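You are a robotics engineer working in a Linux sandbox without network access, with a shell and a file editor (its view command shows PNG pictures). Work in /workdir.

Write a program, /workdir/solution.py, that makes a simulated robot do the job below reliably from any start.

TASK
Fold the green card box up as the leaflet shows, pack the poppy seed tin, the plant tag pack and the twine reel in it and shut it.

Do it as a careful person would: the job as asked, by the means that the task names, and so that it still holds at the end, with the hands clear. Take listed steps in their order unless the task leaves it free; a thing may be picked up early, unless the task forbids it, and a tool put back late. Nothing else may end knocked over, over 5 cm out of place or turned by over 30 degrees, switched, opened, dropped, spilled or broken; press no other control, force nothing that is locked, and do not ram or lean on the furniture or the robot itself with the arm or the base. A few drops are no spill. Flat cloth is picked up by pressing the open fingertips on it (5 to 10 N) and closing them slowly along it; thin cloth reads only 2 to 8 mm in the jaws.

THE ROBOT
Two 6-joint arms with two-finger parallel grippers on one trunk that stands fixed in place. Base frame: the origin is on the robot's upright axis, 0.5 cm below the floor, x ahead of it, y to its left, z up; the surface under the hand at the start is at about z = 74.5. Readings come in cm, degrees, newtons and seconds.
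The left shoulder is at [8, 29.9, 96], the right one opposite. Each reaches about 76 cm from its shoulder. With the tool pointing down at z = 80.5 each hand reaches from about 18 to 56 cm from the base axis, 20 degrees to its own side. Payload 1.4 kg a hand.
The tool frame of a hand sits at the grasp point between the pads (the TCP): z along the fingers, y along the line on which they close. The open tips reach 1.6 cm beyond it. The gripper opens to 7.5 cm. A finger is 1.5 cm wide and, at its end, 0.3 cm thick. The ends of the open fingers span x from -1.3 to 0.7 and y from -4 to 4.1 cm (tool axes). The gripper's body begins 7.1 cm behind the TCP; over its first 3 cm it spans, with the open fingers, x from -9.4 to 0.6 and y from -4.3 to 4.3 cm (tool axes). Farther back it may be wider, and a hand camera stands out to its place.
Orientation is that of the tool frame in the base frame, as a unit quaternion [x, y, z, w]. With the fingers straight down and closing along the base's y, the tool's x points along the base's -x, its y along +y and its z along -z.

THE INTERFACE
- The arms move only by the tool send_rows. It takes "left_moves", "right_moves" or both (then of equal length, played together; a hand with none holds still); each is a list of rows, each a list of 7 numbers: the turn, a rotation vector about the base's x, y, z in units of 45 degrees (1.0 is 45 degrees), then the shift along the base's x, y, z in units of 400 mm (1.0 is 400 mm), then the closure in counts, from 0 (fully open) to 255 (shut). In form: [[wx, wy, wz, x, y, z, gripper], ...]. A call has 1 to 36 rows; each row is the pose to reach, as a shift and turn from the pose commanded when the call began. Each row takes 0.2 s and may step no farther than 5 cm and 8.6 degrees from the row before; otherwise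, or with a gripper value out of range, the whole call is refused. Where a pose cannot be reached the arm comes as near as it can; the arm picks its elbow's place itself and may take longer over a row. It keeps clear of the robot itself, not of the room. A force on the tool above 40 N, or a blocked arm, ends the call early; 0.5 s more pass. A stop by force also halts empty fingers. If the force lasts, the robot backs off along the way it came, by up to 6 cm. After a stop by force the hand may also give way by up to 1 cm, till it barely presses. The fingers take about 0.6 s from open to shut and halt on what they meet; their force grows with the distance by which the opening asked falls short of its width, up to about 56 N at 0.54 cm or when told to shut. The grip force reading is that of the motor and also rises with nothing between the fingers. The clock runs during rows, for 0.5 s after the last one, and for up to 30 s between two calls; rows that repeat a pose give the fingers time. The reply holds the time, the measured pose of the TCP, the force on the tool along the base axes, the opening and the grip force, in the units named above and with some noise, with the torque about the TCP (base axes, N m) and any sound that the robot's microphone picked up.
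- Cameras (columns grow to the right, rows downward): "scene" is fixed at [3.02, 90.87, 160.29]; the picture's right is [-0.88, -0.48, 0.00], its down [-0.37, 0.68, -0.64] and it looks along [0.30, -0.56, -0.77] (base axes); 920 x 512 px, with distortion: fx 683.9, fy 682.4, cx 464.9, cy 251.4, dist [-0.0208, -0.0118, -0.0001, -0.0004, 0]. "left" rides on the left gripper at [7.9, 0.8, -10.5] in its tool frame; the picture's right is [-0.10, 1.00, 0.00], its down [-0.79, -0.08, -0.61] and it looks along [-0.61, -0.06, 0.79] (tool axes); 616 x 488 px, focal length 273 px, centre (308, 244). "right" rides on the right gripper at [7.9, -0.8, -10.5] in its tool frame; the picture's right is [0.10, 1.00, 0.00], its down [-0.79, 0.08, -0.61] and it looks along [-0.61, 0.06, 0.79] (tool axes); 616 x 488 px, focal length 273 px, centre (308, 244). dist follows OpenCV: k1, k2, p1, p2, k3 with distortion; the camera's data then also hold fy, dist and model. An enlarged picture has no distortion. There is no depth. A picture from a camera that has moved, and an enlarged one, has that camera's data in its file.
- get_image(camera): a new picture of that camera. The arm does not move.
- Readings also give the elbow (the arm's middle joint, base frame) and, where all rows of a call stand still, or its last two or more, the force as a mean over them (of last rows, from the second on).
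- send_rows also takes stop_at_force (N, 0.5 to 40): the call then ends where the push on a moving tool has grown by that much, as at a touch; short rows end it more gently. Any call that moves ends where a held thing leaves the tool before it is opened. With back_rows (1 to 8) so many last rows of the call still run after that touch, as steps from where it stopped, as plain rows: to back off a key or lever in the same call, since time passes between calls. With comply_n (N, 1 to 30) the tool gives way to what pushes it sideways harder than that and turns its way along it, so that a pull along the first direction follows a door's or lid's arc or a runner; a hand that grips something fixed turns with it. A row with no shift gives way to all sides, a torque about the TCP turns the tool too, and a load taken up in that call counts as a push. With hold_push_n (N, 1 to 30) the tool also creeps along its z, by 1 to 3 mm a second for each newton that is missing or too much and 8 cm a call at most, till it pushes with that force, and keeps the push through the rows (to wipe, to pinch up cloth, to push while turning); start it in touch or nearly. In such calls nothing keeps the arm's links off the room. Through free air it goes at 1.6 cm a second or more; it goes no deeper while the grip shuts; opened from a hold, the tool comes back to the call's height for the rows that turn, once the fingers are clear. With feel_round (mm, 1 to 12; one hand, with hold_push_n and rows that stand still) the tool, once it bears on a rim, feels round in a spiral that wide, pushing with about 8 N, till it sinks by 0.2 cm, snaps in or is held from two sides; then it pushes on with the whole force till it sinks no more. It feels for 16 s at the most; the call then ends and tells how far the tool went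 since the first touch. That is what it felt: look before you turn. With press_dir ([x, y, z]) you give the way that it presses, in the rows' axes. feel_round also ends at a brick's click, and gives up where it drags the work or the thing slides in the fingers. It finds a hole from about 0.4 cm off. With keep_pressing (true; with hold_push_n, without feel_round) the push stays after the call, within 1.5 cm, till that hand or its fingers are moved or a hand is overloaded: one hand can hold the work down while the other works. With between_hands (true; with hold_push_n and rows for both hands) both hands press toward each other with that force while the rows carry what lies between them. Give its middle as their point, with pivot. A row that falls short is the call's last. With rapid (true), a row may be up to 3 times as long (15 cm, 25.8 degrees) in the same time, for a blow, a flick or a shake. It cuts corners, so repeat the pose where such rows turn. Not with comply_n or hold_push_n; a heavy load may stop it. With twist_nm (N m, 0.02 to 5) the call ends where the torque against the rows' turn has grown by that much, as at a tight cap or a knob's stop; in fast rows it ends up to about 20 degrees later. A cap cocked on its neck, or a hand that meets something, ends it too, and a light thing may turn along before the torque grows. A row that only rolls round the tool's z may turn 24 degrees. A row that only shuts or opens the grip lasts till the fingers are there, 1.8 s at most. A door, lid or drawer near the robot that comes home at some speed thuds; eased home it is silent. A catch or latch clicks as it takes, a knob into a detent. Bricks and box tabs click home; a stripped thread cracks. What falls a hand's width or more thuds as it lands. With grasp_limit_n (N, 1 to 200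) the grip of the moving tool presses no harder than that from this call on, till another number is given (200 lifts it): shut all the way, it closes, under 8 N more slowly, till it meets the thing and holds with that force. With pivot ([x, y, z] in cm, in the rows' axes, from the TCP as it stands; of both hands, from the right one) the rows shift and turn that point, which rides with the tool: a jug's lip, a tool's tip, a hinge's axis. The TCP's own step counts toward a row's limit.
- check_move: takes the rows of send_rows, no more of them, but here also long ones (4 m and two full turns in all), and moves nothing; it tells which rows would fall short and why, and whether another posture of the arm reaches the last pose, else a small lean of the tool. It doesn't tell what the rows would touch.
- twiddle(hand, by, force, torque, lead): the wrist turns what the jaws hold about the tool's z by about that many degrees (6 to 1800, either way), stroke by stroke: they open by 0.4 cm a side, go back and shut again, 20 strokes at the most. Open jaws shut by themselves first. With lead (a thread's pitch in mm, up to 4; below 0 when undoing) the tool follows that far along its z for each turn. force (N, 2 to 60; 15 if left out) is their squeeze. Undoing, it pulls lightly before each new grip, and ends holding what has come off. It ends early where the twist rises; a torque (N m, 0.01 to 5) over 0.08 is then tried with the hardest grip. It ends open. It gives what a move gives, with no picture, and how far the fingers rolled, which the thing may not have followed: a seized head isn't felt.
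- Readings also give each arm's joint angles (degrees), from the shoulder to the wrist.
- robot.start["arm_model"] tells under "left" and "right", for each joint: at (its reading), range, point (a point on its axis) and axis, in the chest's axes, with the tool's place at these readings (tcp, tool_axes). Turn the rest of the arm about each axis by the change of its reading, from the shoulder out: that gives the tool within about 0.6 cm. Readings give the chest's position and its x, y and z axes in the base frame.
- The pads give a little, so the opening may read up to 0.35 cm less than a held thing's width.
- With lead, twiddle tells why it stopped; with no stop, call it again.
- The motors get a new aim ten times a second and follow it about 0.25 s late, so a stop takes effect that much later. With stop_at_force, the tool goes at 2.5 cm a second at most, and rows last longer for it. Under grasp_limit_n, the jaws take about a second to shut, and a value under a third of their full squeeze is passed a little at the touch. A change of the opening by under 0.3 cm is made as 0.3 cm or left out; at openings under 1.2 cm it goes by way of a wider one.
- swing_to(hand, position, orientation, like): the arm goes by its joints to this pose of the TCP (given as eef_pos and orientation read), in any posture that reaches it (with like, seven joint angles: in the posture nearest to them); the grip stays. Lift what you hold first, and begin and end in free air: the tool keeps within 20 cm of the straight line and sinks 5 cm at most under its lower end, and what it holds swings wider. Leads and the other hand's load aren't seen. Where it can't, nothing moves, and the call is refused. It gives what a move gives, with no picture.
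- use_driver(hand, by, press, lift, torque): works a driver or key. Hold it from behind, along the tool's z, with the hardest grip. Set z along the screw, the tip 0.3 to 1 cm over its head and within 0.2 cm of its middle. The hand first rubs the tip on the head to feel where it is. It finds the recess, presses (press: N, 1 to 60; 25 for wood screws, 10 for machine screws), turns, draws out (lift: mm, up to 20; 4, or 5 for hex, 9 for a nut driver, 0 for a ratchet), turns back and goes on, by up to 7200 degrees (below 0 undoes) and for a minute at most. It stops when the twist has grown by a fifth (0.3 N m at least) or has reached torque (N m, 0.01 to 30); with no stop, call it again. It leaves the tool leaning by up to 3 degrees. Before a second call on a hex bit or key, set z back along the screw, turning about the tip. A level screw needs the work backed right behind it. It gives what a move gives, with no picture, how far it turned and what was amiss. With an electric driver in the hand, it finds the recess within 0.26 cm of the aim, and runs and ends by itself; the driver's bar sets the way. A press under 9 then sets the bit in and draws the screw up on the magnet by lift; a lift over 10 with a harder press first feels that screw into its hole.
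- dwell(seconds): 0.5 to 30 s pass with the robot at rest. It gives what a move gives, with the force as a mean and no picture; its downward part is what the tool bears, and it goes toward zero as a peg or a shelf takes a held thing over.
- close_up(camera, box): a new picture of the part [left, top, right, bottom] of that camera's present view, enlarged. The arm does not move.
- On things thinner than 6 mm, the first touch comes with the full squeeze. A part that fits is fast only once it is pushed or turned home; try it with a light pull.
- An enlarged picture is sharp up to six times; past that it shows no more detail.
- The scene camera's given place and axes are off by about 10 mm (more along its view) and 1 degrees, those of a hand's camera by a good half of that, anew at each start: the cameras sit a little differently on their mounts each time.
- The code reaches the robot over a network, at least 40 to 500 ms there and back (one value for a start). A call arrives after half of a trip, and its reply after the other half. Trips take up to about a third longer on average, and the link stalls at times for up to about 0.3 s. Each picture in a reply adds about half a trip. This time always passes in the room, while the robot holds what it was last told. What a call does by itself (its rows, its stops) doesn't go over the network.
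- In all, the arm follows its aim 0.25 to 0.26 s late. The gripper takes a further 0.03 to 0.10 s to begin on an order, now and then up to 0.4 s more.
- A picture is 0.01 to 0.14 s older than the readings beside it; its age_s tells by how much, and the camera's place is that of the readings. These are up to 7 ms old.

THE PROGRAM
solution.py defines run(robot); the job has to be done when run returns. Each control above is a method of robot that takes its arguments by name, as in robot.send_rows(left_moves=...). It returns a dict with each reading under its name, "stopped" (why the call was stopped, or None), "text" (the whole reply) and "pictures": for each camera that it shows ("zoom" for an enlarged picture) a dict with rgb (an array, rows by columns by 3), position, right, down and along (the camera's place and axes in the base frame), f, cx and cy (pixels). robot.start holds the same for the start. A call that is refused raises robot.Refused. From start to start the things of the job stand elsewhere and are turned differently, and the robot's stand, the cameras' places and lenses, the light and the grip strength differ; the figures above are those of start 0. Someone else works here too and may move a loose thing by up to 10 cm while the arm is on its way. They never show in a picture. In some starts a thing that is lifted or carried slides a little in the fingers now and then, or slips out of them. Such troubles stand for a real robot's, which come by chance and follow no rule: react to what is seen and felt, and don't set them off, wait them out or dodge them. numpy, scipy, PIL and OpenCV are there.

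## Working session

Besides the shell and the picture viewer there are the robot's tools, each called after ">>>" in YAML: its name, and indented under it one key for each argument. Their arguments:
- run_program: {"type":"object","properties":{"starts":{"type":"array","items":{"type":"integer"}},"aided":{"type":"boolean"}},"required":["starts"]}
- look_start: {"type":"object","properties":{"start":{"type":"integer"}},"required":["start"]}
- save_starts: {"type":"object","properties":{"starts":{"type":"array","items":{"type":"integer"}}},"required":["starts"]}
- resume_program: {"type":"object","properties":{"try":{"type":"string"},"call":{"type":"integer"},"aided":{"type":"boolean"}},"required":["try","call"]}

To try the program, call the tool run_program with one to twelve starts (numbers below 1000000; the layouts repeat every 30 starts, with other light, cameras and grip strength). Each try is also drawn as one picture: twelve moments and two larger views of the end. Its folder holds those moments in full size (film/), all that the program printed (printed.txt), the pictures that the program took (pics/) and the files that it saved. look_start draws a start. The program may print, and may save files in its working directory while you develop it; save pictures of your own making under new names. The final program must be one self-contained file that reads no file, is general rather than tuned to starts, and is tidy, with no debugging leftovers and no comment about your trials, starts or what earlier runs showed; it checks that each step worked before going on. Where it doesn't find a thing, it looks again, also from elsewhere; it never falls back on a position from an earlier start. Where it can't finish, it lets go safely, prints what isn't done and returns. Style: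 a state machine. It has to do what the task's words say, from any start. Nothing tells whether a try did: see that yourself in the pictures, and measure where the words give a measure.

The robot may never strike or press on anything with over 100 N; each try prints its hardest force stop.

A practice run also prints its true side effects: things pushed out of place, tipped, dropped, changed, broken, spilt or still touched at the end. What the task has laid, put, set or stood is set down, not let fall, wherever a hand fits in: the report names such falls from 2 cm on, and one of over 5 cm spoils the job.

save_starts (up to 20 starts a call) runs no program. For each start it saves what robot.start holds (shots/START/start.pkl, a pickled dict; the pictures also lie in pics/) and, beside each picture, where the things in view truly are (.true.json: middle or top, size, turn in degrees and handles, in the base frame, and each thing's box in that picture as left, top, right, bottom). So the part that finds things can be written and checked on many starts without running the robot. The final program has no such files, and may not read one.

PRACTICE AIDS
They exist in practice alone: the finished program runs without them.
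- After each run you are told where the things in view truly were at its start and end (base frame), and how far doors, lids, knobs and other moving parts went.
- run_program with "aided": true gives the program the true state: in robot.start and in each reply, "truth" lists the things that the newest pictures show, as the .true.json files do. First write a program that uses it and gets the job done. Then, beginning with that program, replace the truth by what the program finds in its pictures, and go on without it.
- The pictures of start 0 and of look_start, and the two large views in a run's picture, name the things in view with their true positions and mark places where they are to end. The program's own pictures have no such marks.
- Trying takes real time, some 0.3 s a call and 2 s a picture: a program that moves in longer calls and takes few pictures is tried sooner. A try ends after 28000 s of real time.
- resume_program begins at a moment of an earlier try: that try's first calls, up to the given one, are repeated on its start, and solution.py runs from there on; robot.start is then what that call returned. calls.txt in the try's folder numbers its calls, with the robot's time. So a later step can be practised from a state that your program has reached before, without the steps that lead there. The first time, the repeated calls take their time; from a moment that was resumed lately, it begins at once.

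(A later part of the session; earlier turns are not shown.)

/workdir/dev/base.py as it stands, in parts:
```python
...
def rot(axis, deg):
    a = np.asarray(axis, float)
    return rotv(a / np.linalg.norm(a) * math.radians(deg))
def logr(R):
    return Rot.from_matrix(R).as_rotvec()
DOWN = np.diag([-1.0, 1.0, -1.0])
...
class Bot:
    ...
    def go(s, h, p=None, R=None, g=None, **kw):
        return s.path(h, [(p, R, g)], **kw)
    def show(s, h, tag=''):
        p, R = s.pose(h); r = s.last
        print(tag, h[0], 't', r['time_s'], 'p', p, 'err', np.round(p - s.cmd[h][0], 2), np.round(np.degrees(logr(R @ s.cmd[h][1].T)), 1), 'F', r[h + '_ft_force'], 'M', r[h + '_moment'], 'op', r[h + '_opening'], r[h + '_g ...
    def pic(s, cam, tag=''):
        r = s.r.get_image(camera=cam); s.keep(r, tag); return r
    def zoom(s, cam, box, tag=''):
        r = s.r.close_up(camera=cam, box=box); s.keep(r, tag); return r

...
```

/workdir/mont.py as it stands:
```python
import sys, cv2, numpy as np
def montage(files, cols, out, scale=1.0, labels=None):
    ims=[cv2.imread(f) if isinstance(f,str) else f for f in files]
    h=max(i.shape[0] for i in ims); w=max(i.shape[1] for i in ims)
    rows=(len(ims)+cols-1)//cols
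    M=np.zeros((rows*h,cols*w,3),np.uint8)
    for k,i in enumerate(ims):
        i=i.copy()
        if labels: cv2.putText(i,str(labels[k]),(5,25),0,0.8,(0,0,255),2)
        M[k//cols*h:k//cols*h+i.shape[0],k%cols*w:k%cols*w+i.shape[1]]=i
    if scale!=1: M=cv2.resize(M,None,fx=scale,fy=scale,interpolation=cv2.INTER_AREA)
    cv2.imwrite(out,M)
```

```bash
cd /workdir; cat > dev/kin.py <<'E'
SIDE = {"left": 1.0, "right": -1.0}
LOW = np.array([-148.0, -88, 2, -88, 2, -118])
HIGH = np.array([173.0, 118, 175, 88, 178, 118])
FORE = math.hypot(24.5, 6.0)
FORE_ANG = math.atan2(6.0, 24.5)
def Rx(a): c, s = math.cos(a), math.sin(a); return np.array([[1, 0, 0], [0, c, -s], [0, s, c]])
def Ry(a): c, s = math.cos(a), math.sin(a); return np.array([[c, 0, s], [0, 1, 0], [-s, 0, c]])
def Rz(a): c, s = math.cos(a), math.sin(a); return np.array([[c, -s, 0], [s, c, 0], [0, 0, 1]])
def joints_of(r, h):
    return np.delete(np.array(r[h + "_joint angles"], float), 2)
def fk(h, q, full=False):
    s = SIDE[h]; a = np.radians(np.asarray(q) - [0, 0, 90, 0, 90, 0])
    R = Rz(-s * a[0]); p0 = np.array([6.0, 30 * s, 96]); p1 = p0 + R @ [2.0, 0, 0]
    ay = R[:, 1]
    R = R @ Ry(a[1]); p2 = p1 + R @ [0, 0, 26.4]
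    R = R @ Ry(a[2]); p3 = p2 + R @ [24.5, 0, 6]
    R = R @ Ry(a[3]); p4 = p3 + R @ [7.4, 0, 0]
    a5 = s * R[:, 2]
    R = R @ Rz(s * a[4]) @ Rx(-s * a[5])
    p = p4 + R @ [16.63, 0, -4.4]
    T = R @ Ry(math.pi / 2)
    if full:
        return p, T, np.array([p0, p1, p2, p3, p4, p4]), np.array([-s * Z, ay, ay, ay, a5, -s * R[:, 0]])
    return p, T
def ik(h, p, T):
    """Joint angles for a tool pose and the least margin (degrees) to a joint's limit."""
    s = SIDE[h]
    w = p - 16.63 * T[:, 2] - 4.4 * T[:, 0] - [6.0, 30 * s, 96]
    yaw = math.atan2(w[1], w[0])
    R = Rz(-yaw) @ T @ Ry(-math.pi / 2)
    pitch = math.atan2(-R[2, 0], R[0, 0])
    if pitch < -math.pi / 2: pitch += 2 * math.pi
    side = math.asin(max(-1, min(1, R[1, 0])))
    M = Rz(-side) @ Ry(-pitch) @ R
    roll = math.atan2(M[2, 1], M[1, 1])
    r = math.hypot(w[0], w[1]) - 2 - 7.4 * math.cos(pitch); z = w[2] + 7.4 * math.sin(pitch)
    d = math.hypot(r, z)
    c = (d * d - 26.4 ** 2 - FORE ** 2) / (2 * 26.4 * FORE)
    if abs(c) >= 1: return None, -abs(d - 26.4 - FORE) * 3 - 10
    bend = math.acos(c)
    q2 = math.atan2(r, z) - math.atan2(FORE * math.sin(bend), 26.4 + FORE * c)
    q3 = bend - math.pi / 2 + FORE_ANG
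    q = np.degrees([-s * yaw, q2, q3, pitch - q2 - q3, s * side, -s * roll]) + [0, 0, 90, 0, 90, 0]
    return q, min(np.min(q - LOW), np.min(HIGH - q), math.degrees(bend) - 10)
E
python3 - <<'E'
exec(open('dev/base.py').read()); exec(open('dev/kin.py').read())
np.set_printoptions(precision=2,suppress=True,linewidth=150)
L=pickle.load(open('runs/004_start0/log.pkl','rb'))
for tag,r,pics,cmd in L[:14]:
    if 'time_s' not in r: continue
    for h in SIDE:
        q=joints_of(r,h); p,T=fk(h,q); Tr=Rot.from_quat(r[h+'_orientation']).as_matrix()
        q2,m=ik(h,np.array(r[h+'_eef_pos']),Tr)
        print(h,p-r[h+'_eef_pos'],np.degrees(logr(T@Tr.T)),q2-q,round(m))
print(ik('left',np.array([30,23,100.]),rot(Y,-5)@DOWN))
print(L[3][1]['truth'][5:8])
E
cat > dev/e1.py <<'E'
def chk(h,p,R):
    q,m=ik(h,np.array(p,float),R); assert m>0,(h,p,q,m); return p,R
def main(b):
    for x in (30,40,48):
        r=b.go('left',*chk('left',[x,23,90],DOWN)); b.show('left')
        r=b.pic('left')
    b.go('left',*chk('left',[46,23,92],rot(Y,15)@DOWN)) if ik('left',np.array([46,23,92.]),rot(Y,15)@DOWN)[1]>0 else None
    b.pic('left')
    b.go('left',*chk('left',[30,12,88],DOWN)); b.show('left')
    b.go('right',*chk('right',[30,-2,90],rot(Z,90)@rot(Y,-50)@DOWN)); b.show('right')
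    for yaw in (0,45,-45,-90,-135):
        b.go('left',*chk('left',[30,12,88],rot(Z,yaw)@DOWN)); b.show('left')
        b.pic('right')
    b.go('left',None,rot(Z,-90)@DOWN,255,hold=4); b.show('left')
    b.pic('right'); b.pic('left')
E
cat dev/base.py dev/kin.py dev/e1.py > solution.py; python3 - <<'E'
exec(open('solution.py').read())
for yaw in (0,45,-45,-90,-135): print(ik('left',np.array([30,12,88.]),rot(Z,yaw)@DOWN))
print(ik('right',np.array([30,-2,90]),rot(Z,90)@rot(Y,-50)@DOWN))
for x in (30,40,48): print(ik('left',np.array([x,23,90]),DOWN))
E
```

```text
left [ 0.02 -0.03  0.01] [-0.04 -0.13 -0.09] [-0.04  0.08 -0.05  0.11  0.04  0.05] 16
right [ 0.01  0.   -0.02] [ 0.08 -0.   -0.12] [ 0.05  0.04 -0.1   0.11  0.05 -0.07] 15
left [-0.01  0.01  0.02] [ 0.02 -0.04  0.07] [-0.01  0.05  0.02 -0.03 -0.06 -0.07] 17
right [-0.01  0.03 -0.02] [ 0.08 -0.   -0.02] [-0.02  0.03 -0.07  0.11  0.05 -0.04] 15
left [-0.01  0.01  0.01] [ 0.04 -0.08  0.1 ] [ 0.01  0.1  -0.07  0.04 -0.05 -0.09] 1
right [-0.01  0.03 -0.02] [ 0.08 -0.   -0.02] [-0.02  0.03 -0.07  0.11  0.05 -0.04] 15
left [-0.03  0.    0.03] [0.05 0.01 0.01] [-0.03  0.03  0.03 -0.08 -0.04 -0.04] 1
right [-0.01  0.03 -0.02] [ 0.08 -0.   -0.02] [-0.02  0.03 -0.07  0.11  0.05 -0.04] 15
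left [-0.    0.    0.01] [-0.07  0.05 -0.06] [ 0.03 -0.03  0.05 -0.06  0.07  0.1 ] 0
right [-0.01  0.03 -0.02] [ 0.08 -0.   -0.02] [-0.02  0.03 -0.07  0.11  0.05 -0.04] 15
left [ 0.01 -0.02  0.02] [-0.03 -0.04 -0.04] [-0.02  0.    0.04  0.01 -0.02  0.02] 31
right [-0.01  0.03 -0.02] [ 0.08 -0.   -0.02] [-0.02  0.03 -0.07  0.11  0.05 -0.04] 15
left [-0.01  0.01  0.01] [ 0.1  -0.06  0.02] [-0.08 -0.05  0.06 -0.11 -0.12 -0.09] 32
right [-0.01  0.    0.01] [-0.01  0.07 -0.05] [-0.02  0.    0.02 -0.04 -0.02 -0.08] 49
left [-0.01  0.01  0.01] [ 0.1  -0.06  0.02] [-0.08 -0.05  0.06 -0.11 -0.12 -0.09] 32
right [-0.   -0.03 -0.04] [-0.01  0.06 -0.02] [ 0.06 -0.06 -0.02 -0.01  0.03  0.03] 49
left [-0.01 -0.04  0.02] [-0.11  0.06 -0.05] [0.01 0.01 0.05 0.04 0.09 0.07] 10
right [-0.   -0.03 -0.04] [-0.01  0.06 -0.02] [ 0.06 -0.06 -0.02 -0.01  0.03  0.03] 49
(array([14.57,  0.12, 99.27, 75.77, 91.26, 14.52]), np.float64(12.226516357684787))
[{'name': 'goods tray', 'centre': [33.9, -5.9, 75.0], 'size': [12.4, 25.6, 1.1], 'yaw': -83.0, 'tilt': 0, 'foot_top_z': [74.5, 75.6]}, {'name': 'green card box right front ear', 'centre': [26.8, 10.3, 74.6], 'handles': [[24.5, 10.6, 74.6]], 'moves': 'turns', 'axis': [-0.06, 1.0, 0.0], 'pivot': [29.8, 10.4, 74.6], 'now': -0.0, 'shut_open': [90.0, 0.0]}, {'name': 'green card box front wall', 'centre': [26.3, 22.3, 74.6], 'moves': 'turns', 'axis': [-0.06, 1.0, 0.0], 'pivot': [28.7, 22.5, 74.6], 'now': -0.0, 'shut_open': [90.0, 0.0]}]
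(array([ 32.36663806,  17.86192922, 107.04005719,  55.09801359,
        90.        ,  32.36663806]), np.float64(32.90198640801981))
(array([ 28.77432539,  12.39955197, 114.11073198,  53.48971606,
        90.        ,  73.77432539]), np.float64(34.510283943996754))
(array([ 37.90752889,  19.35890834, 105.0079636 ,  55.63312806,
        90.        ,  -7.09247111]), np.float64(32.3668719391667))
(array([ 43.02506599,  16.25180033, 109.18110068,  54.56709899,
        90.        , -46.97493401]), np.float64(33.43290101061896))
(array([ 45.3035825 ,   9.88551967, 117.17722946,  52.93725087,
        90.        , -89.6964175 ]), np.float64(28.303582495201468))
(array([ 37.00555614,   3.69806339, 129.17450587,  11.47527255,
        52.28417254, -40.45873519]), np.float64(45.825494127502054))
(array([ 13.84620841,   7.35543218, 115.2627751 ,  57.38179273,
        90.        ,  13.84620841]), np.float64(30.618207271055994))
(array([10.33110484, 27.94159686, 87.93085049, 64.12755265, 90.        ,
       10.33110484]), np.float64(23.872447349506885))
(array([ 8.57906552, 48.28049063, 54.43261196, 77.2868974 , 90.        ,
        8.57906552]), np.float64(10.713102597156848))
```

>>> run_program:
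  starts: [0]

```text
start 0: the program ran to its end; ended at 27 s after 22 calls; force stops 0; side effects: none; picture: runs/005_start0/film.png
truly, at the start (base frame, cm): green card box middle [35.3, 22.9, 74.6], turned -87.0 degrees; poppy seed tin middle [25.6, -6.9, 75.9], turned -83.0 degrees; green card box inside top [35.5, 22.9, 74.8], turned -87.0 degrees; plant tag pack middle [33.9, -5.9, 75.8], turned -79.0 degrees; twine reel middle [42.2, -5.0, 75.9], turned -83.0 degrees; green card box left side middle [34.6, 34.9, 74.6], turned to 0.0 degrees (shut 90.0, open 0.0); goods tray middle [33.9, -5.9, 75.0], turned -83.0 degrees; green card box front wall middle [26.3, 22.3, 74.6], turned to -0.0 degrees (shut 90.0, open 0.0); green card box back wall middle [44.3, 23.4, 74.6], turned to -0.0 degrees (shut 90.0, open 0.0); green card box left front ear middle [25.4, 34.3, 74.6], turned to -0.0 degrees (shut 90.0, open 0.0); green card box left back ear middle [43.6, 35.4, 74.6], turned to 0.0 degrees (shut 90.0, open 0.0); green card box wall top middle [23.6, 22.1, 74.6], turned to -0.0 degrees (shut 90.0, open 0.0); green card box right front ear middle [26.8, 10.3, 74.6], turned to -0.0 degrees (shut 90.0, open 0.0); green card box inner wall middle [21.0, 22.0, 74.6], turned to 0.0 degrees (shut 90.0, open 0.0); green card box right side middle [36.1, 10.9, 74.6], turned to 0.0 degrees (shut 90.0, open 0.0); green card box lid middle [52.8, 23.9, 74.6], turned to -0.0 degrees (shut 90.0, open 0.0)
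truly, at the end (base frame, cm): green card box middle [35.3, 22.9, 74.6], turned -87.0 degrees; poppy seed tin middle [25.6, -6.9, 75.9], turned -83.0 degrees; green card box inside top [35.5, 22.9, 74.8], turned -87.0 degrees; plant tag pack middle [33.9, -5.9, 75.8], turned -79.0 degrees; twine reel middle [42.2, -5.0, 75.9], turned -83.0 degrees; green card box right front ear middle [26.8, 10.3, 74.6], turned to -0.0 degrees (shut 90.0, open 0.0); green card box right side middle [36.1, 10.9, 74.6], turned to 0.0 degrees (shut 90.0, open 0.0); goods tray middle [33.9, -5.9, 75.0], turned -83.0 degrees; green card box front wall middle [26.3, 22.3, 74.6], turned to -0.0 degrees (shut 90.0, open 0.0); green card box wall top middle [23.6, 22.1, 74.6], turned to -0.0 degrees (shut 90.0, open 0.0); green card box inner wall middle [21.0, 22.0, 74.6], turned to 0.0 degrees (shut 90.0, open 0.0); green card box right back ear middle [45.0, 11.4, 74.6], turned to 0.0 degrees (shut 90.0, open 0.0); green card box back wall middle [44.3, 23.4, 74.6], turned to -0.0 degrees (shut 90.0, open 0.0); green card box left front ear middle [25.4, 34.3, 74.6], turned to -0.0 degrees (shut 90.0, open 0.0); green card box left side middle [34.6, 34.9, 74.6], turned to 0.0 degrees (shut 90.0, open 0.0); green card box right lid wing middle [53.8, 13.0, 74.6], turned to 0.0 degrees (shut 90.0, open 0.0)
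truly, parts that move: green card box left side turns from 90 (shut) to 0 (open) degrees: 0 at the start, 0 to 0 on the way, 0 at the end; green card box front wall turns from 90 (shut) to 0 (open) degrees: -0 at the start, -0 to -0 on the way, -0 at the end; green card box back wall turns from 90 (shut) to 0 (open) degrees: -0 at the start, -0 to -0 on the way, -0 at the end; green card box left front ear turns from 90 (shut) to 0 (open) degrees: -0 at the start, -0 to -0 on the way, -0 at the end; green card box left back ear turns from 90 (shut) to 0 (open) degrees: 0 at the start, 0 to 0 on the way, 0 at the end; green card box wall top turns from 90 (shut) to 0 (open) degrees: -0 at the start, -0 to -0 on the way, -0 at the end; green card box right front ear turns from 90 (shut) to 0 (open) degrees: -0 at the start, -0 to -0 on the way, -0 at the end; green card box inner wall turns from 90 (shut) to 0 (open) degrees: 0 at the start, 0 to 0 on the way, 0 at the end
 l t 1.3 p [29.81 23.22 89.84] err [-0.19  0.22 -0.16] [ 0.5  1.5 -0.7] F [3.9, -0.4, 0.2] M [0.01, 0.04, -0.04] op 7.49 0.0 
 l t 3.1 p [40.23 22.63 90.19] err [ 0.23 -0.37  0.19] [-0.1 -1.8  0.2] F [-4.5, 0.3, -1.2] M [-0.02, -0.03, 0.04] op 7.49 0.1 
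 l t 4.7 p [48.65 22.55 90.45] err [ 0.65 -0.45  0.45] [-0.2 -2.7  0.2] F [-4.9, 0.8, -0.9] M [-0.02, -0.02, 0.03] op 7.49 0.0 
 l t 7.5 p [29.81 12.24 87.77] err [-0.19  0.24 -0.23] [ 0.8  1.4 -1.1] F [2.8, -1.3, 1.0] M [0.02, 0.0, -0.03] op 7.49 0.0 
 r t 11.3 p [30.09 -2.18 90.43] err [ 0.09 -0.18  0.43] [-1.   0.5 -1.9] F [-0.7, 0.7, 2.1] M [-0.04, 0.01, -0.05] op 7.49 0.0 
 l t 12.2 p [29.94 12.06 87.67] err [-0.06  0.06 -0.33] [ 0.5  0.9 -0.5] F [3.2, -1.6, -1.3] M [-0.02, 0.05, -0.01] op 7.49 0.0 
 l t 14.6 p [29.85 11.86 87.76] err [-0.15 -0.14 -0.24] [ 0.4  0.9 -2.4] F [2.4, -1.0, 0.0] M [0.02, 0.03, -0.05] op 7.49 0.1 
 l t 18.1 p [30.02 12.1  88.13] err [0.02 0.1  0.13] [-0.6 -0.5  2.2] F [-2.0, 0.8, -0.4] M [-0.01, -0.01, 0.01] op 7.49 0.1 
 l t 20.6 p [29.97 12.12 87.69] err [-0.03  0.12 -0.31] [0.6 0.7 2.1] F [3.8, -1.4, -0.5] M [0.02, 0.01, -0.03] op 7.49 0.0 
 l t 23.1 p [29.99 12.14 87.71] err [-0.01  0.14 -0.29] [0.7 0.9 1.4] F [3.0, -2.1, 0.2] M [-0.02, 0.04, 0.02] op 7.49 0.0 
 l t 26.3 p [29.74 11.84 88.06] err [-0.26 -0.16  0.06] [-0.4 -0.2 -1. ] F [-2.2, 1.9, -1.3] M [-0.01, -0.02, -0.03] op 0.0 41.5
```

```bash
cd /workdir; d=$(ls -d runs/*|tail -1); python3 -c "
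from mont import *
import glob
f=sorted(glob.glob('$d/pics/*.png'))[3:]
montage(f,3,'m.png',1,[x[-13:] for x in f])
"
```

```text
(no output)
```

View /workdir/m.png

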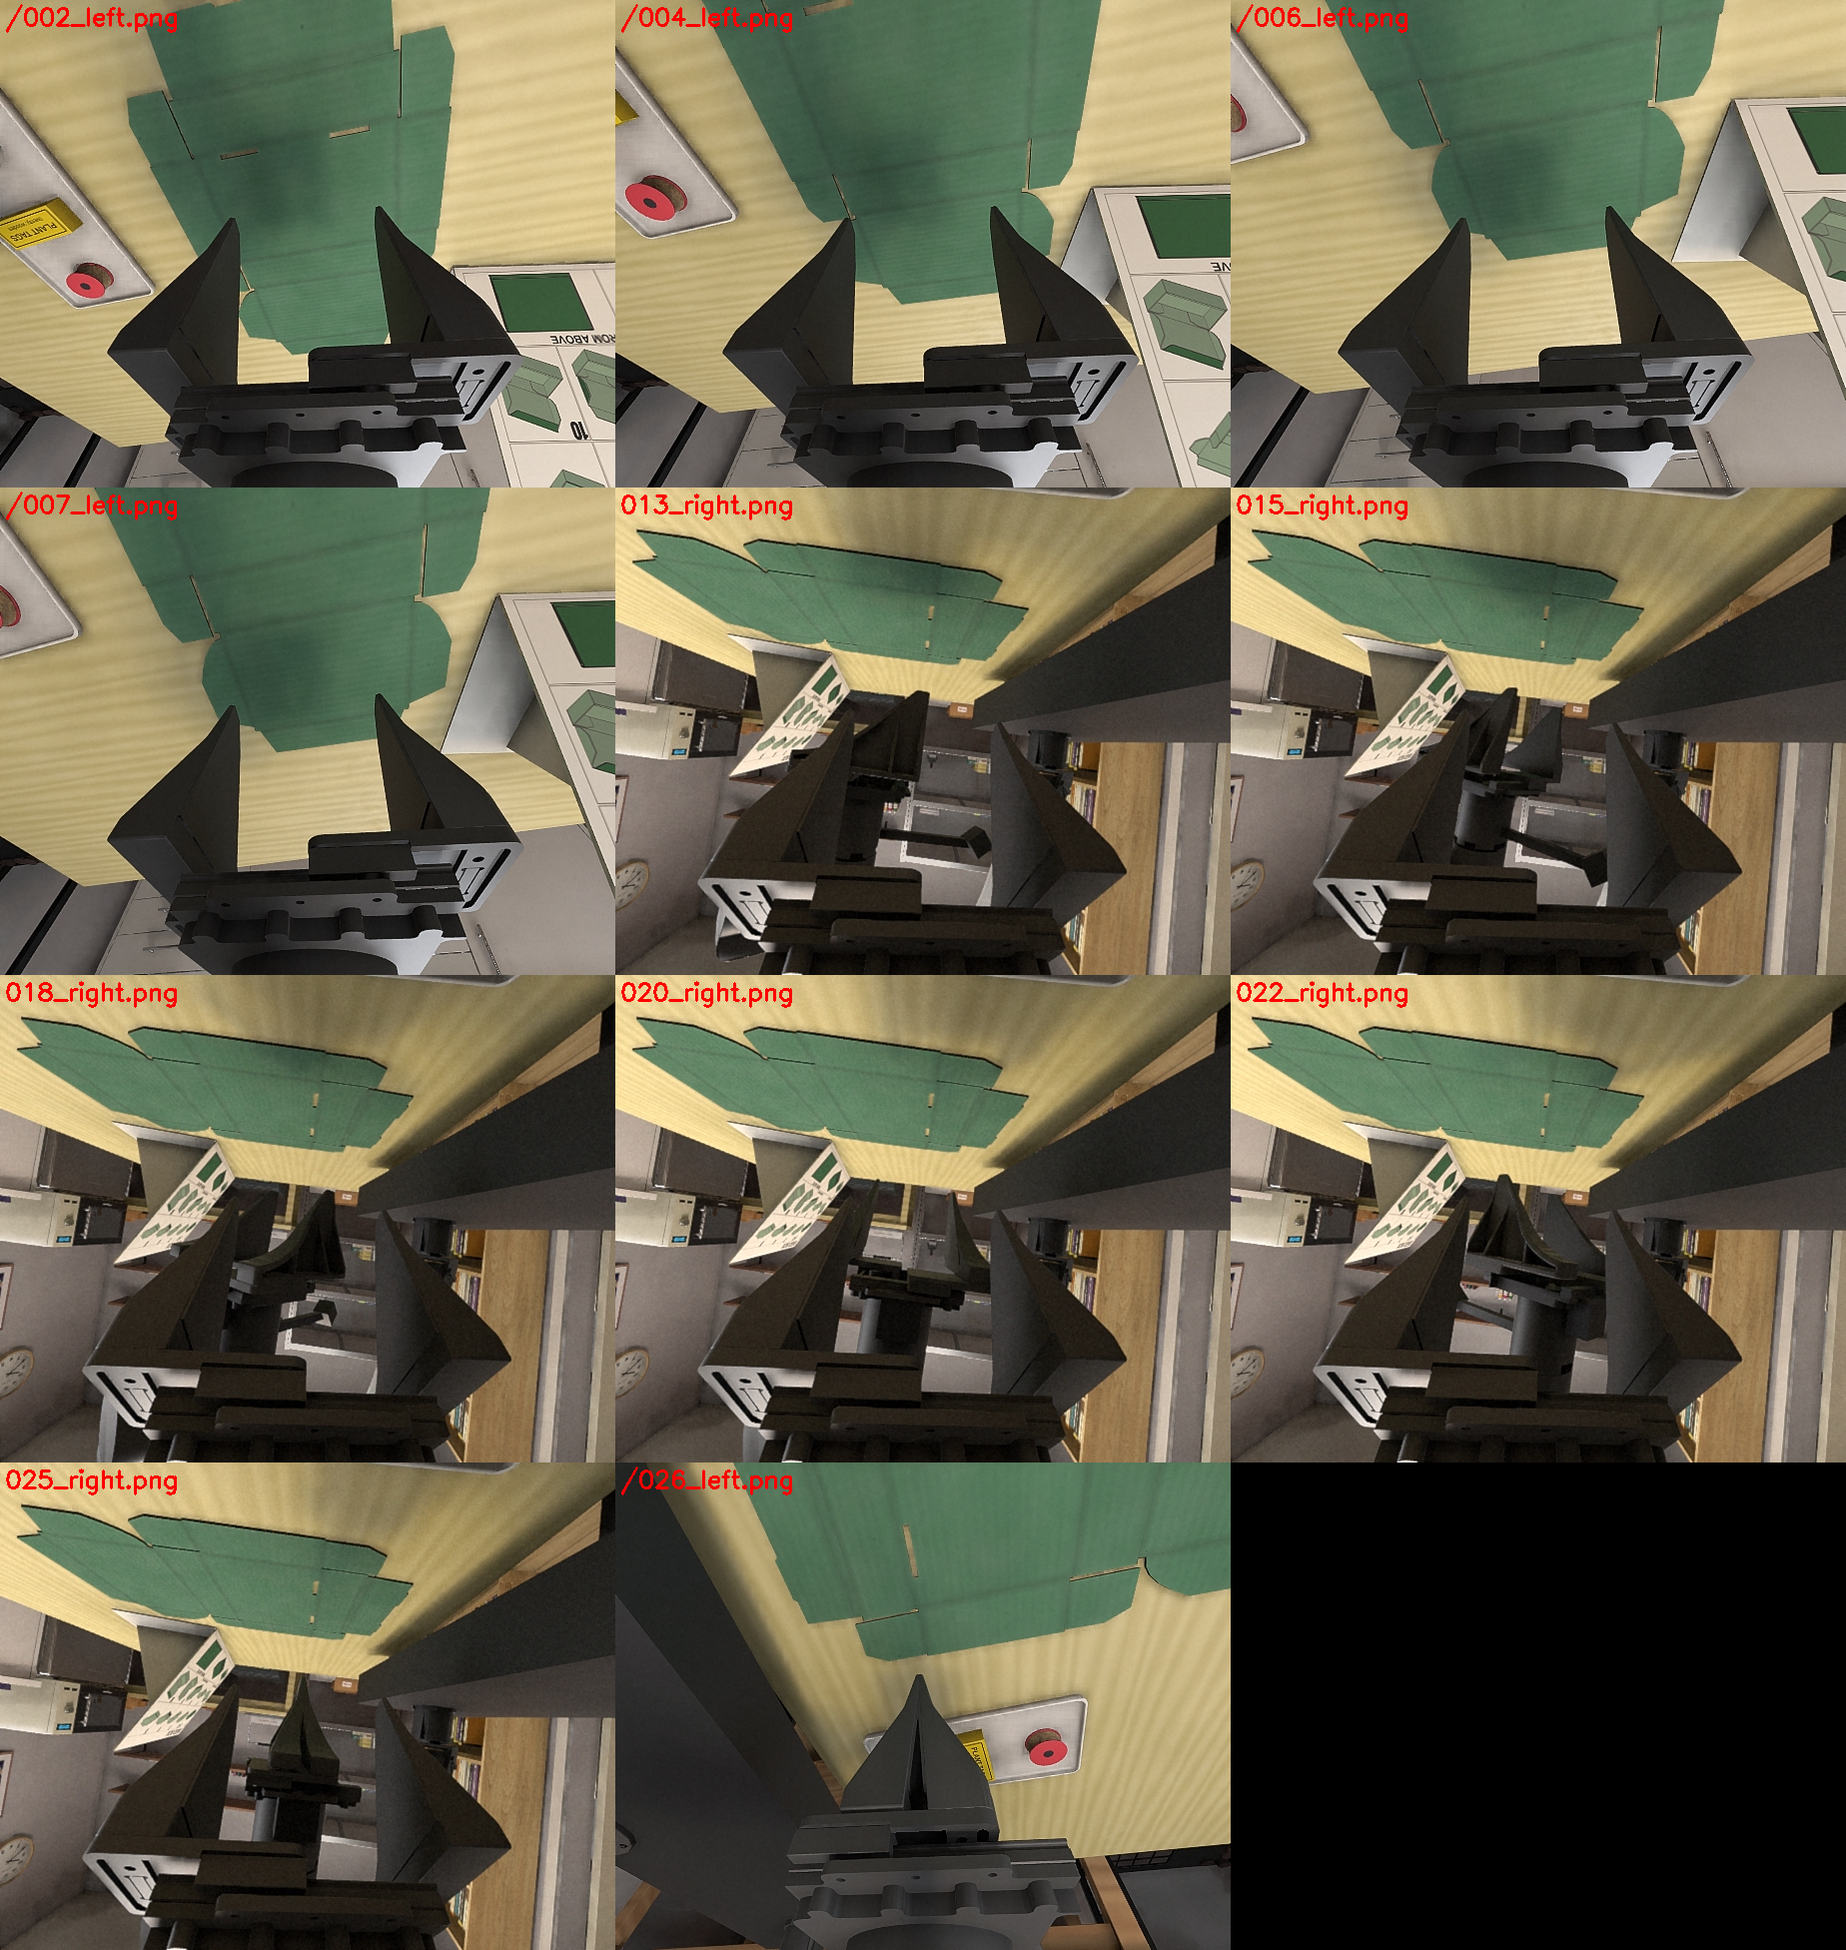

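```bash
cd /workdir; cat > dev/e1.py <<'E'
def chk(h,p,R):
    q,m=ik(h,np.array(p,float),R); assert m>0,(h,p,q,m); return p,R
def main(b):
    b.go('left',*chk('left',[28,42,98],DOWN))
    b.go('right',*chk('right',[28,-40,98],DOWN))
    b.pic('scene')
    b.zoom('scene',[380,150,560,380]); b.zoom('scene',[380,160,560,262]); b.zoom('scene',[380,220,560,322]); b.zoom('scene',[380,275,560,377])
    b.go('left',*chk('left',[32,12,90],DOWN))
    b.go('right',*chk('right',[33,-8,90],rot(Z,90)@rot(Y,-50)@DOWN))
    b.zoom('right',[200,170,420,400])
    b.go('left',*chk('left',[32,12,90],rot(Z,-90)@DOWN))
    b.zoom('right',[200,170,420,400])
    b.go('left',None,None,255,hold=4)
    b.zoom('right',[200,170,420,400])
    b.zoom('left',[250,180,370,280])
    b.go('left',*chk('left',[32,12,90],DOWN))
    b.zoom('right',[200,170,420,400])
E
cat dev/base.py dev/kin.py dev/e1.py > solution.py
```

```text
(no output)
```

>>> run_program:
  starts: [18]
  aided: true

```text
start 18: the program ran to its end; ended at 22 s after 17 calls; force stops 0; side effects: none; picture: runs/006_start18/film.png
truly, at the start (base frame, cm): green card box middle [41.2, 8.8, 75.0], turned -92.0 degrees; poppy seed tin middle [31.7, -19.6, 76.2], turned -86.0 degrees; green card box inside top [41.4, 8.8, 75.2], turned -92.0 degrees; plant tag pack middle [39.7, -19.0, 76.3], turned -82.0 degrees; twine reel middle [47.7, -18.4, 76.3], turned -86.0 degrees; green card box inner wall middle [26.8, 9.3, 75.0], turned to 0.0 degrees (shut 90.0, open 0.0); green card box wall top middle [29.5, 9.2, 75.0], turned to -0.0 degrees (shut 90.0, open 0.0); green card box front wall middle [32.2, 9.1, 75.0], turned to -0.0 degrees (shut 90.0, open 0.0); goods tray middle [39.7, -19.0, 75.5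], turned -86.0 degrees; green card box right front ear middle [31.6, -2.9, 75.0], turned to -0.0 degrees (shut 90.0, open 0.0); green card box right side middle [40.8, -3.2, 75.0], turned to 0.0 degrees (shut 90.0, open 0.0); green card box left front ear middle [32.3, 21.1, 75.0], turned to -0.0 degrees (shut 90.0, open 0.0); green card box left side middle [41.6, 20.8, 75.0], turned to 0.0 degrees (shut 90.0, open 0.0); green card box back wall middle [50.2, 8.5, 75.0], turned to -0.0 degrees (shut 90.0, open 0.0); green card box right back ear middle [49.8, -3.5, 75.0], turned to 0.0 degrees (shut 90.0, open 0.0); green card box left back ear middle [50.5, 20.5, 75.0], turned to 0.0 degrees (shut 90.0, open 0.0)
truly, at the end (base frame, cm): green card box middle [41.2, 8.8, 75.0], turned -92.0 degrees; poppy seed tin middle [31.7, -19.6, 76.2], turned -86.0 degrees; green card box inside top [41.4, 8.8, 75.2], turned -92.0 degrees; plant tag pack middle [39.7, -19.0, 76.3], turned -82.0 degrees; twine reel middle [47.7, -18.4, 76.3], turned -86.0 degrees; green card box front wall middle [32.2, 9.1, 75.0], turned to -0.0 degrees (shut 90.0, open 0.0); green card box wall top middle [29.5, 9.2, 75.0], turned to -0.0 degrees (shut 90.0, open 0.0); green card box right front ear middle [31.6, -2.9, 75.0], turned to -0.0 degrees (shut 90.0, open 0.0); green card box inner wall middle [26.8, 9.3, 75.0], turned to 0.0 degrees (shut 90.0, open 0.0); green card box right side middle [40.8, -3.2, 75.0], turned to 0.0 degrees (shut 90.0, open 0.0); green card box left front ear middle [32.3, 21.1, 75.0], turned to -0.0 degrees (shut 90.0, open 0.0); goods tray middle [39.7, -19.0, 75.5], turned -86.0 degrees; green card box left side middle [41.6, 20.8, 75.0], turned to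 0.0 degrees (shut 90.0, open 0.0); green card box right back ear middle [49.8, -3.5, 75.0], turned to 0.0 degrees (shut 90.0, open 0.0); green card box back wall middle [50.2, 8.5, 75.0], turned to -0.0 degrees (shut 90.0, open 0.0); green card box left back ear middle [50.5, 20.5, 75.0], turned to 0.0 degrees (shut 90.0, open 0.0)
truly, parts that move: green card box inner wall turns from 90 (shut) to 0 (open) degrees: 0 at the start, 0 to 0 on the way, 0 at the end; green card box wall top turns from 90 (shut) to 0 (open) degrees: -0 at the start, -0 to -0 on the way, -0 at the end; green card box front wall turns from 90 (shut) to 0 (open) degrees: -0 at the start, -0 to -0 on the way, -0 at the end; green card box right front ear turns from 90 (shut) to 0 (open) degrees: -0 at the start, -0 to -0 on the way, -0 at the end; green card box right side turns from 90 (shut) to 0 (open) degrees: 0 at the start, 0 to 0 on the way, 0 at the end; green card box left front ear turns from 90 (shut) to 0 (open) degrees: -0 at the start, -0 to -0 on the way, -0 at the end; green card box left side turns from 90 (shut) to 0 (open) degrees: 0 at the start, 0 to 0 on the way, 0 at the end; green card box back wall turns from 90 (shut) to 0 (open) degrees: -0 at the start, -0 to -0 on the way, -0 at the end
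```

```bash
cd /workdir; d=$(ls -d runs/*|tail -1); python3 -c "
from mont import *
import glob
f=sorted(glob.glob('$d/pics/*.png'))[4:]
print(f)
montage(f[4:],3,'m.png',1,[x[-13:] for x in f[4:]])
"
python3 - <<E
import pickle
L=pickle.load(open('$d/log.pkl','rb'))
S={}
for tag,r,p,c in L:
    for t in r.get('truth',[]): S[t['name']]=t
for k,t in S.items():
    if 'lid' in k or 'tuck' in k or 'flap' in k or k=='green card box': print(t)
print(S.keys())
E
```

```text
['runs/006_start18/pics/005_zoom.png', 'runs/006_start18/pics/006_zoom.png', 'runs/006_start18/pics/007_zoom.png', 'runs/006_start18/pics/008_zoom.png', 'runs/006_start18/pics/012_zoom.png', 'runs/006_start18/pics/014_zoom.png', 'runs/006_start18/pics/017_zoom.png', 'runs/006_start18/pics/018_zoom.png', 'runs/006_start18/pics/020_zoom.png']
{'name': 'green card box', 'centre': [41.2, 8.8, 75.0], 'size': [19.3, 13.3, 0.3], 'yaw': -92.0, 'tilt': 0, 'foot_top_z': [74.9, 75.2]}
{'name': 'green card box right lid wing', 'centre': [58.6, -2.7, 75.0], 'handles': [[59.7, -4.1, 75.0]], 'moves': 'turns', 'axis': [-1.0, 0.03, 0.0], 'pivot': [58.4, -1.0, 75.0], 'now': 0.0, 'shut_open': [90.0, 0.0]}
dict_keys(['green card box', 'poppy seed tin', 'green card box inside', 'plant tag pack', 'twine reel', 'green card box inner wall', 'green card box wall top', 'green card box front wall', 'goods tray', 'green card box right front ear', 'green card box right side', 'green card box left front ear', 'green card box left side', 'green card box back wall', 'green card box right back ear', 'green card box left back ear', 'green card box right lid wing', 'moisture meter', 'seedling tray'])
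```

View /workdir/m.png

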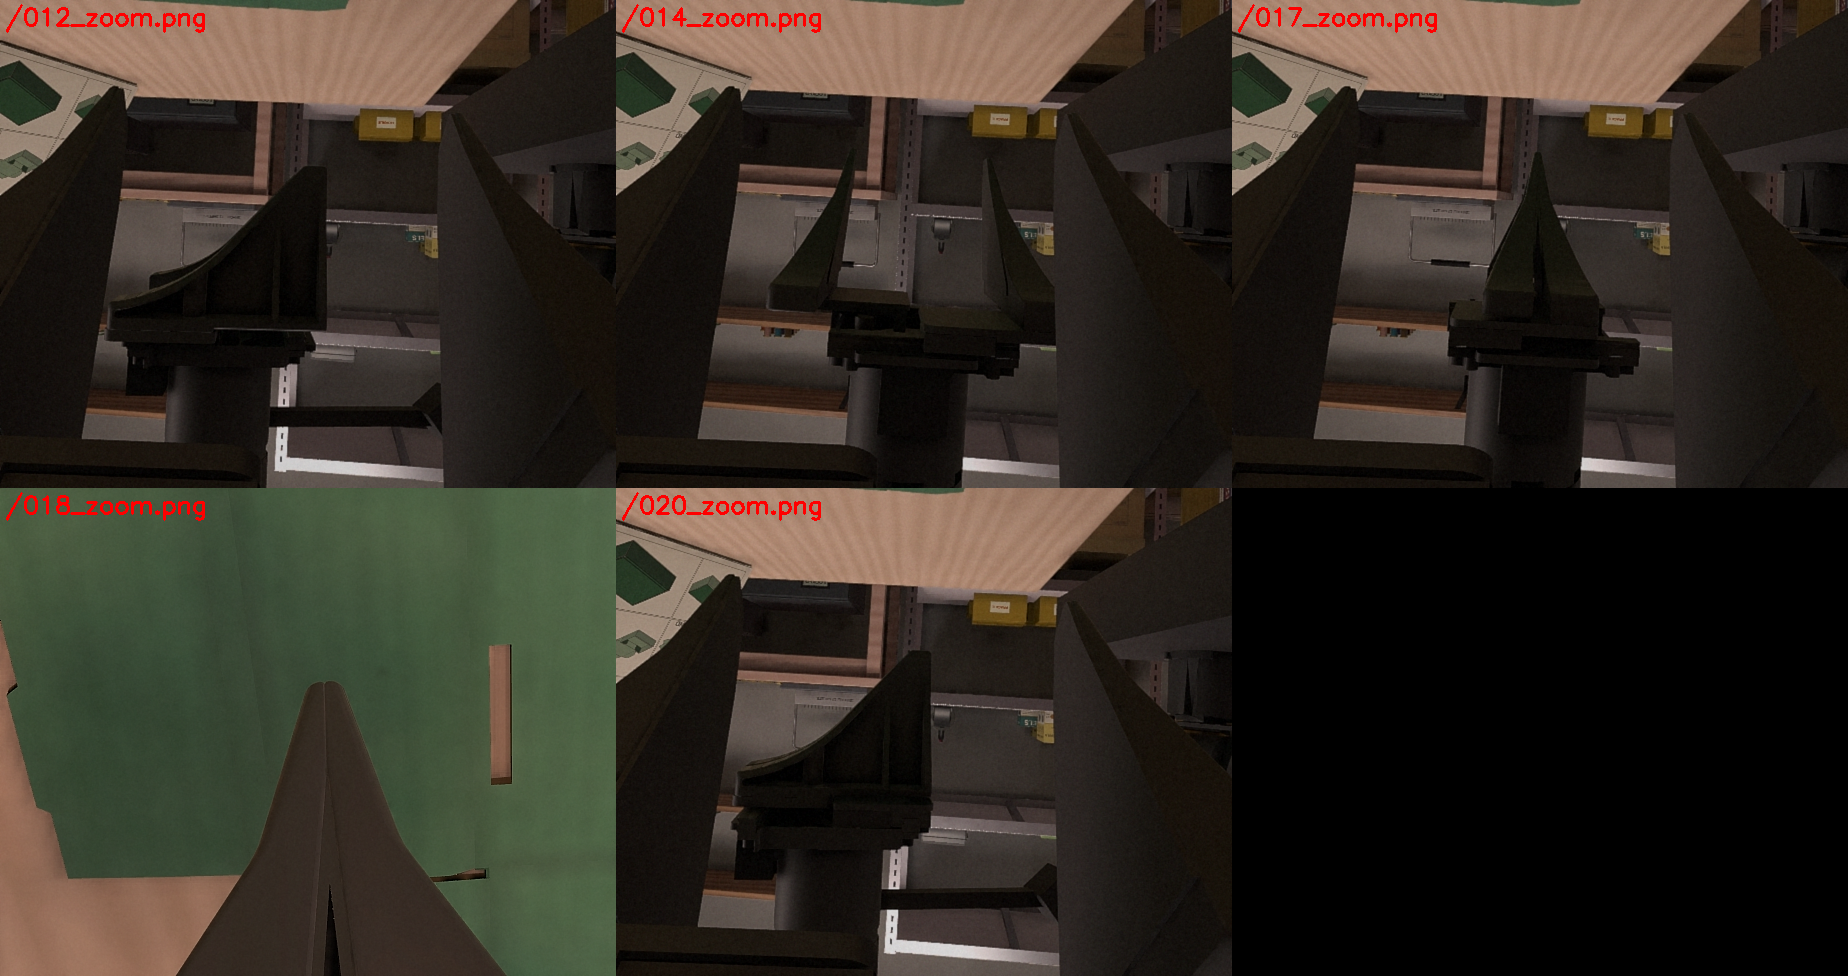

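```bash
cd /workdir; cat > dev/rect.py <<'E'
import json,cv2,numpy as np
def load(f):
    j=json.load(open(f[:-4]+'.json')); j={k:(np.array(v) if isinstance(v,list) else v) for k,v in j.items()}; j['rgb']=cv2.imread(f)[:,:,::-1].copy(); return j
E
python3 - <<'E'
exec(open('dev/rect.py').read())
S=36
us=np.arange(30*S,-19*S,-1)/S; vs=np.arange(16*S,-16*S,-1)/S
V,U=np.meshgrid(vs,us)
a=np.radians(-1.9)
P=np.stack([41.2+U*np.cos(a)-V*np.sin(a),8.8+U*np.sin(a)+V*np.cos(a),0*U+75.2],-1)
out=np.zeros(U.shape+(3,),np.uint8)
for f in ['005','006','007','008']:
    c=load(f'runs/006_start18/pics/{f}_zoom.png'); d=P-c['position']; z=d@c['along']
    x=(d@c['right']/z*c['f']+c['cx']).astype('f4'); y=(d@c['down']/z*c['f']+c['cy']).astype('f4')
    im=cv2.remap(c['rgb'][:,:,::-1],x,y,cv2.INTER_CUBIC); ok=(x>1)&(y>1)&(x<918)&(y<509); out[ok]=im[ok]
cv2.imwrite('rect.png',out)
o=np.clip(out*1.6,0,255).astype('u1')
cv2.imwrite('m.png',o)
E
```

```text
(no output)
```

View /workdir/m.png

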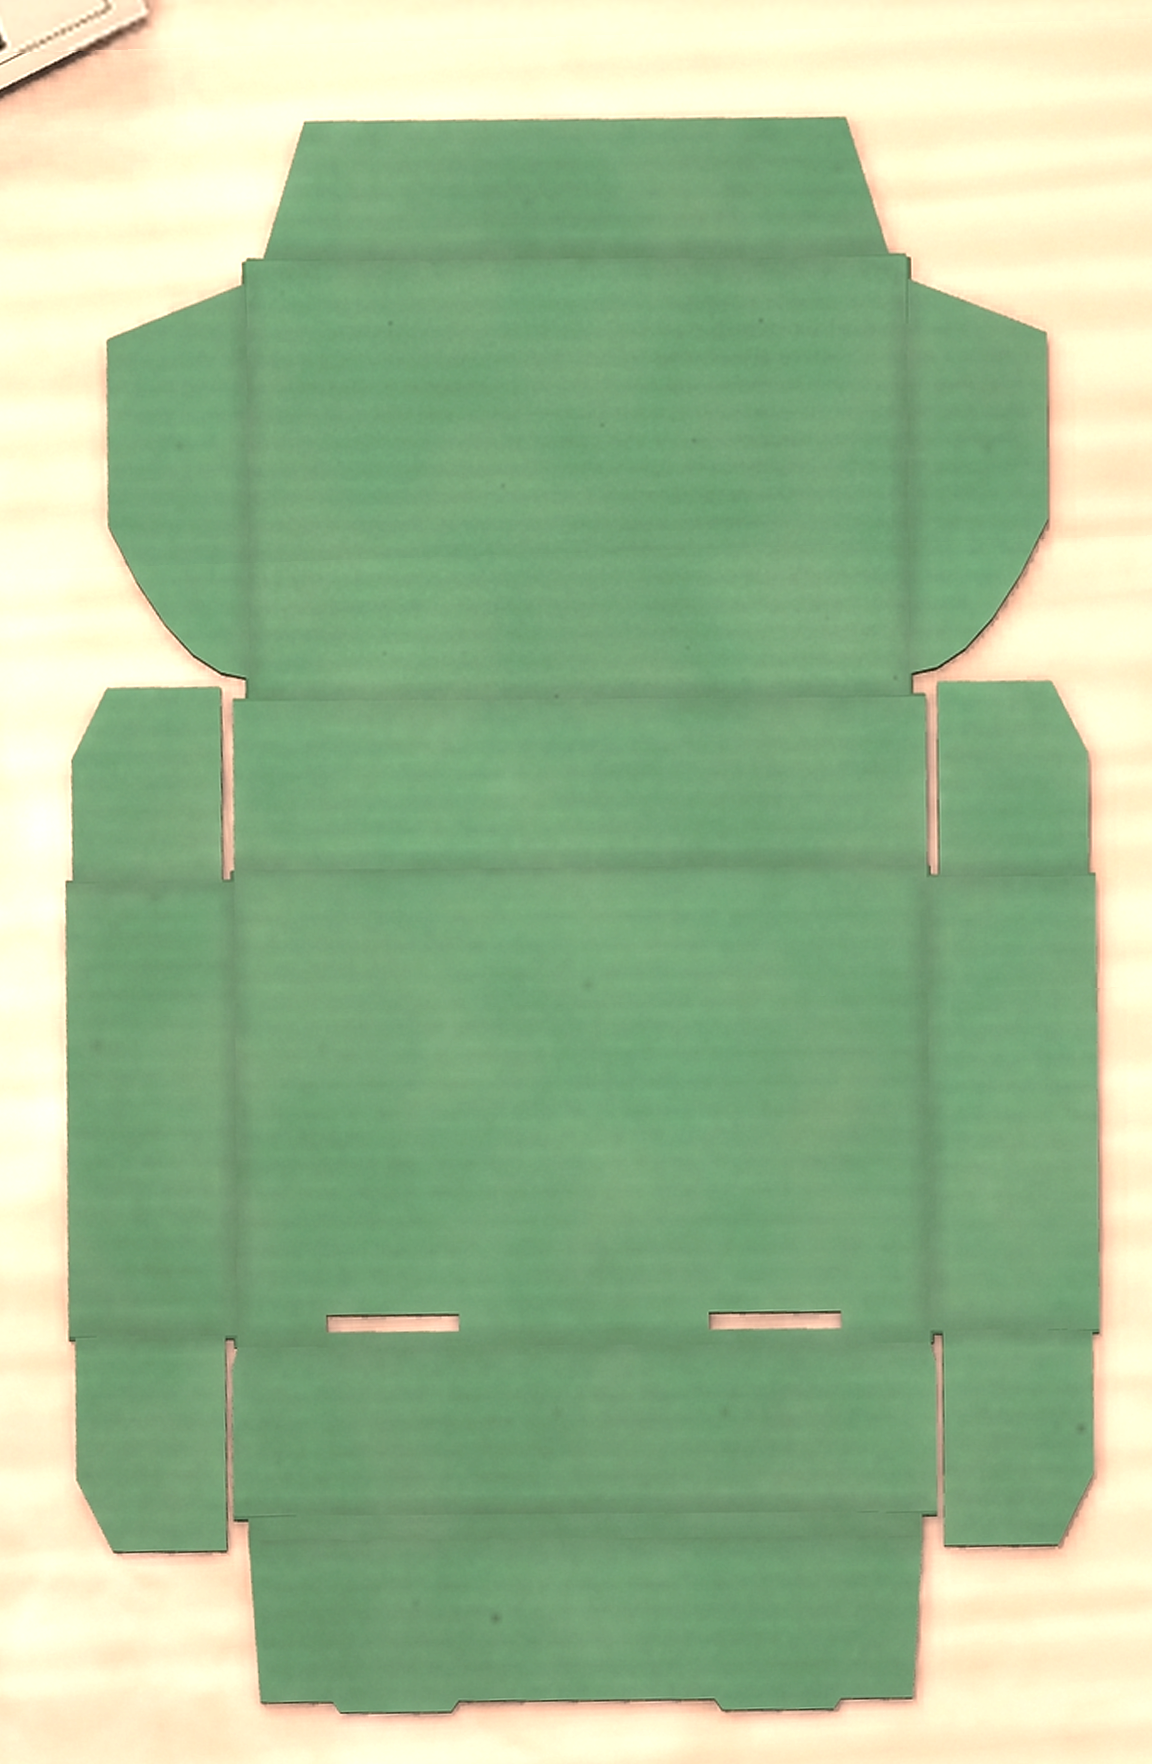

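```bash
cd /workdir; python3 - <<'E'
import cv2,numpy as np
np.set_printoptions(precision=2,suppress=True)
src=np.array([(66,881),(1095,874),(69,1338),(1099,1331),(233,699),(924,694),(245,259),(906,254),(233,1519),(937,1513)],float)
dst=np.array([(6.31,14.39),(6.31,-14.39),(-6.31,14.39),(-6.31,-14.39),(11.37,9.66),(11.37,-9.66),(23.71,9.26),(23.71,-9.26),(-11.36,9.82),(-11.36,-9.82)])
H,_=cv2.findHomography(src,dst,0)
f=lambda p:cv2.perspectiveTransform(np.array([p],float),H)[0]
print(f(src)-dst)
for n,p in dict(tuck=[(265,258),(304,122),(846,117),(888,253)],wingL=[(243,285),(107,340),(108,525),(132,576),(160,622),(190,654),(221,672),(245,678)],wingR=[(910,281),(1046,333),(1048,519),(1023,570),(996,614),(966,648),(936,667),(912,673)],
 bear=[(72,881),(72,760),(107,688),(220,687),(222,879)],bearR=[(1089,874),(1088,752),(1053,681),(937,681),(939,874)],fear=[(76,1338),(77,1479),(113,1551),(227,1550),(226,1338)],fearR=[(1093,1331),(1094,1473),(1058,1545),(945,1545),(943,1333)],
 inner=[(248,1520),(261,1701),(334,1701),(340,1712),(453,1711),(459,1700),(716,1699),(722,1709),(835,1708),(840,1698),(913,1697),(921,1515)],slot=[(328,1315),(459,1314),(459,1331),(328,1332),(709,1312),(841,1311),(841,1328),(709,1329)]).items():
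    print(n,f(p).round(2).tolist())
E
```

```text
[[ 0.04 -0.  ]
 [ 0.03 -0.01]
 [-0.02 -0.03]
 [-0.03  0.02]
 [ 0.02  0.03]
 [ 0.01 -0.01]
 [-0.02  0.02]
 [-0.02 -0.02]
 [-0.01 -0.01]
 [ 0.02  0.01]]
tuck [[23.71, 8.72], [27.52, 7.6], [27.55, -7.63], [23.72, -8.78]]
wingL [[22.96, 9.34], [21.44, 13.17], [16.27, 13.16], [14.84, 12.5], [13.55, 11.72], [12.65, 10.88], [12.14, 10.02], [11.97, 9.35]]
wingR [[22.93, -9.39], [21.45, -13.19], [16.24, -13.19], [14.82, -12.48], [13.6, -11.71], [12.66, -10.86], [12.14, -10.01], [11.97, -9.34]]
bear [[6.35, 14.22], [9.72, 14.2], [11.72, 13.21], [11.72, 10.05], [6.37, 10.02]]
bearR [[6.34, -14.23], [9.73, -14.24], [11.72, -13.28], [11.74, -10.03], [6.37, -10.04]]
fear [[-6.34, 14.17], [-10.24, 14.16], [-12.23, 13.16], [-12.23, 9.99], [-6.37, 9.98]]
fearR [[-6.34, -14.21], [-10.27, -14.19], [-12.25, -13.17], [-12.23, -10.02], [-6.37, -10.02]]
inner [[-11.4, 9.4], [-16.4, 9.06], [-16.41, 7.03], [-16.71, 6.87], [-16.71, 3.72], [-16.41, 3.55], [-16.43, -3.6], [-16.71, -3.77], [-16.7, -6.91], [-16.43, -7.05], [-16.41, -9.09], [-11.39, -9.36]]
slot [[-5.75, 7.13], [-5.75, 3.48], [-6.22, 3.48], [-6.22, 7.13], [-5.74, -3.5], [-5.74, -7.18], [-6.21, -7.18], [-6.21, -3.5]]
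```

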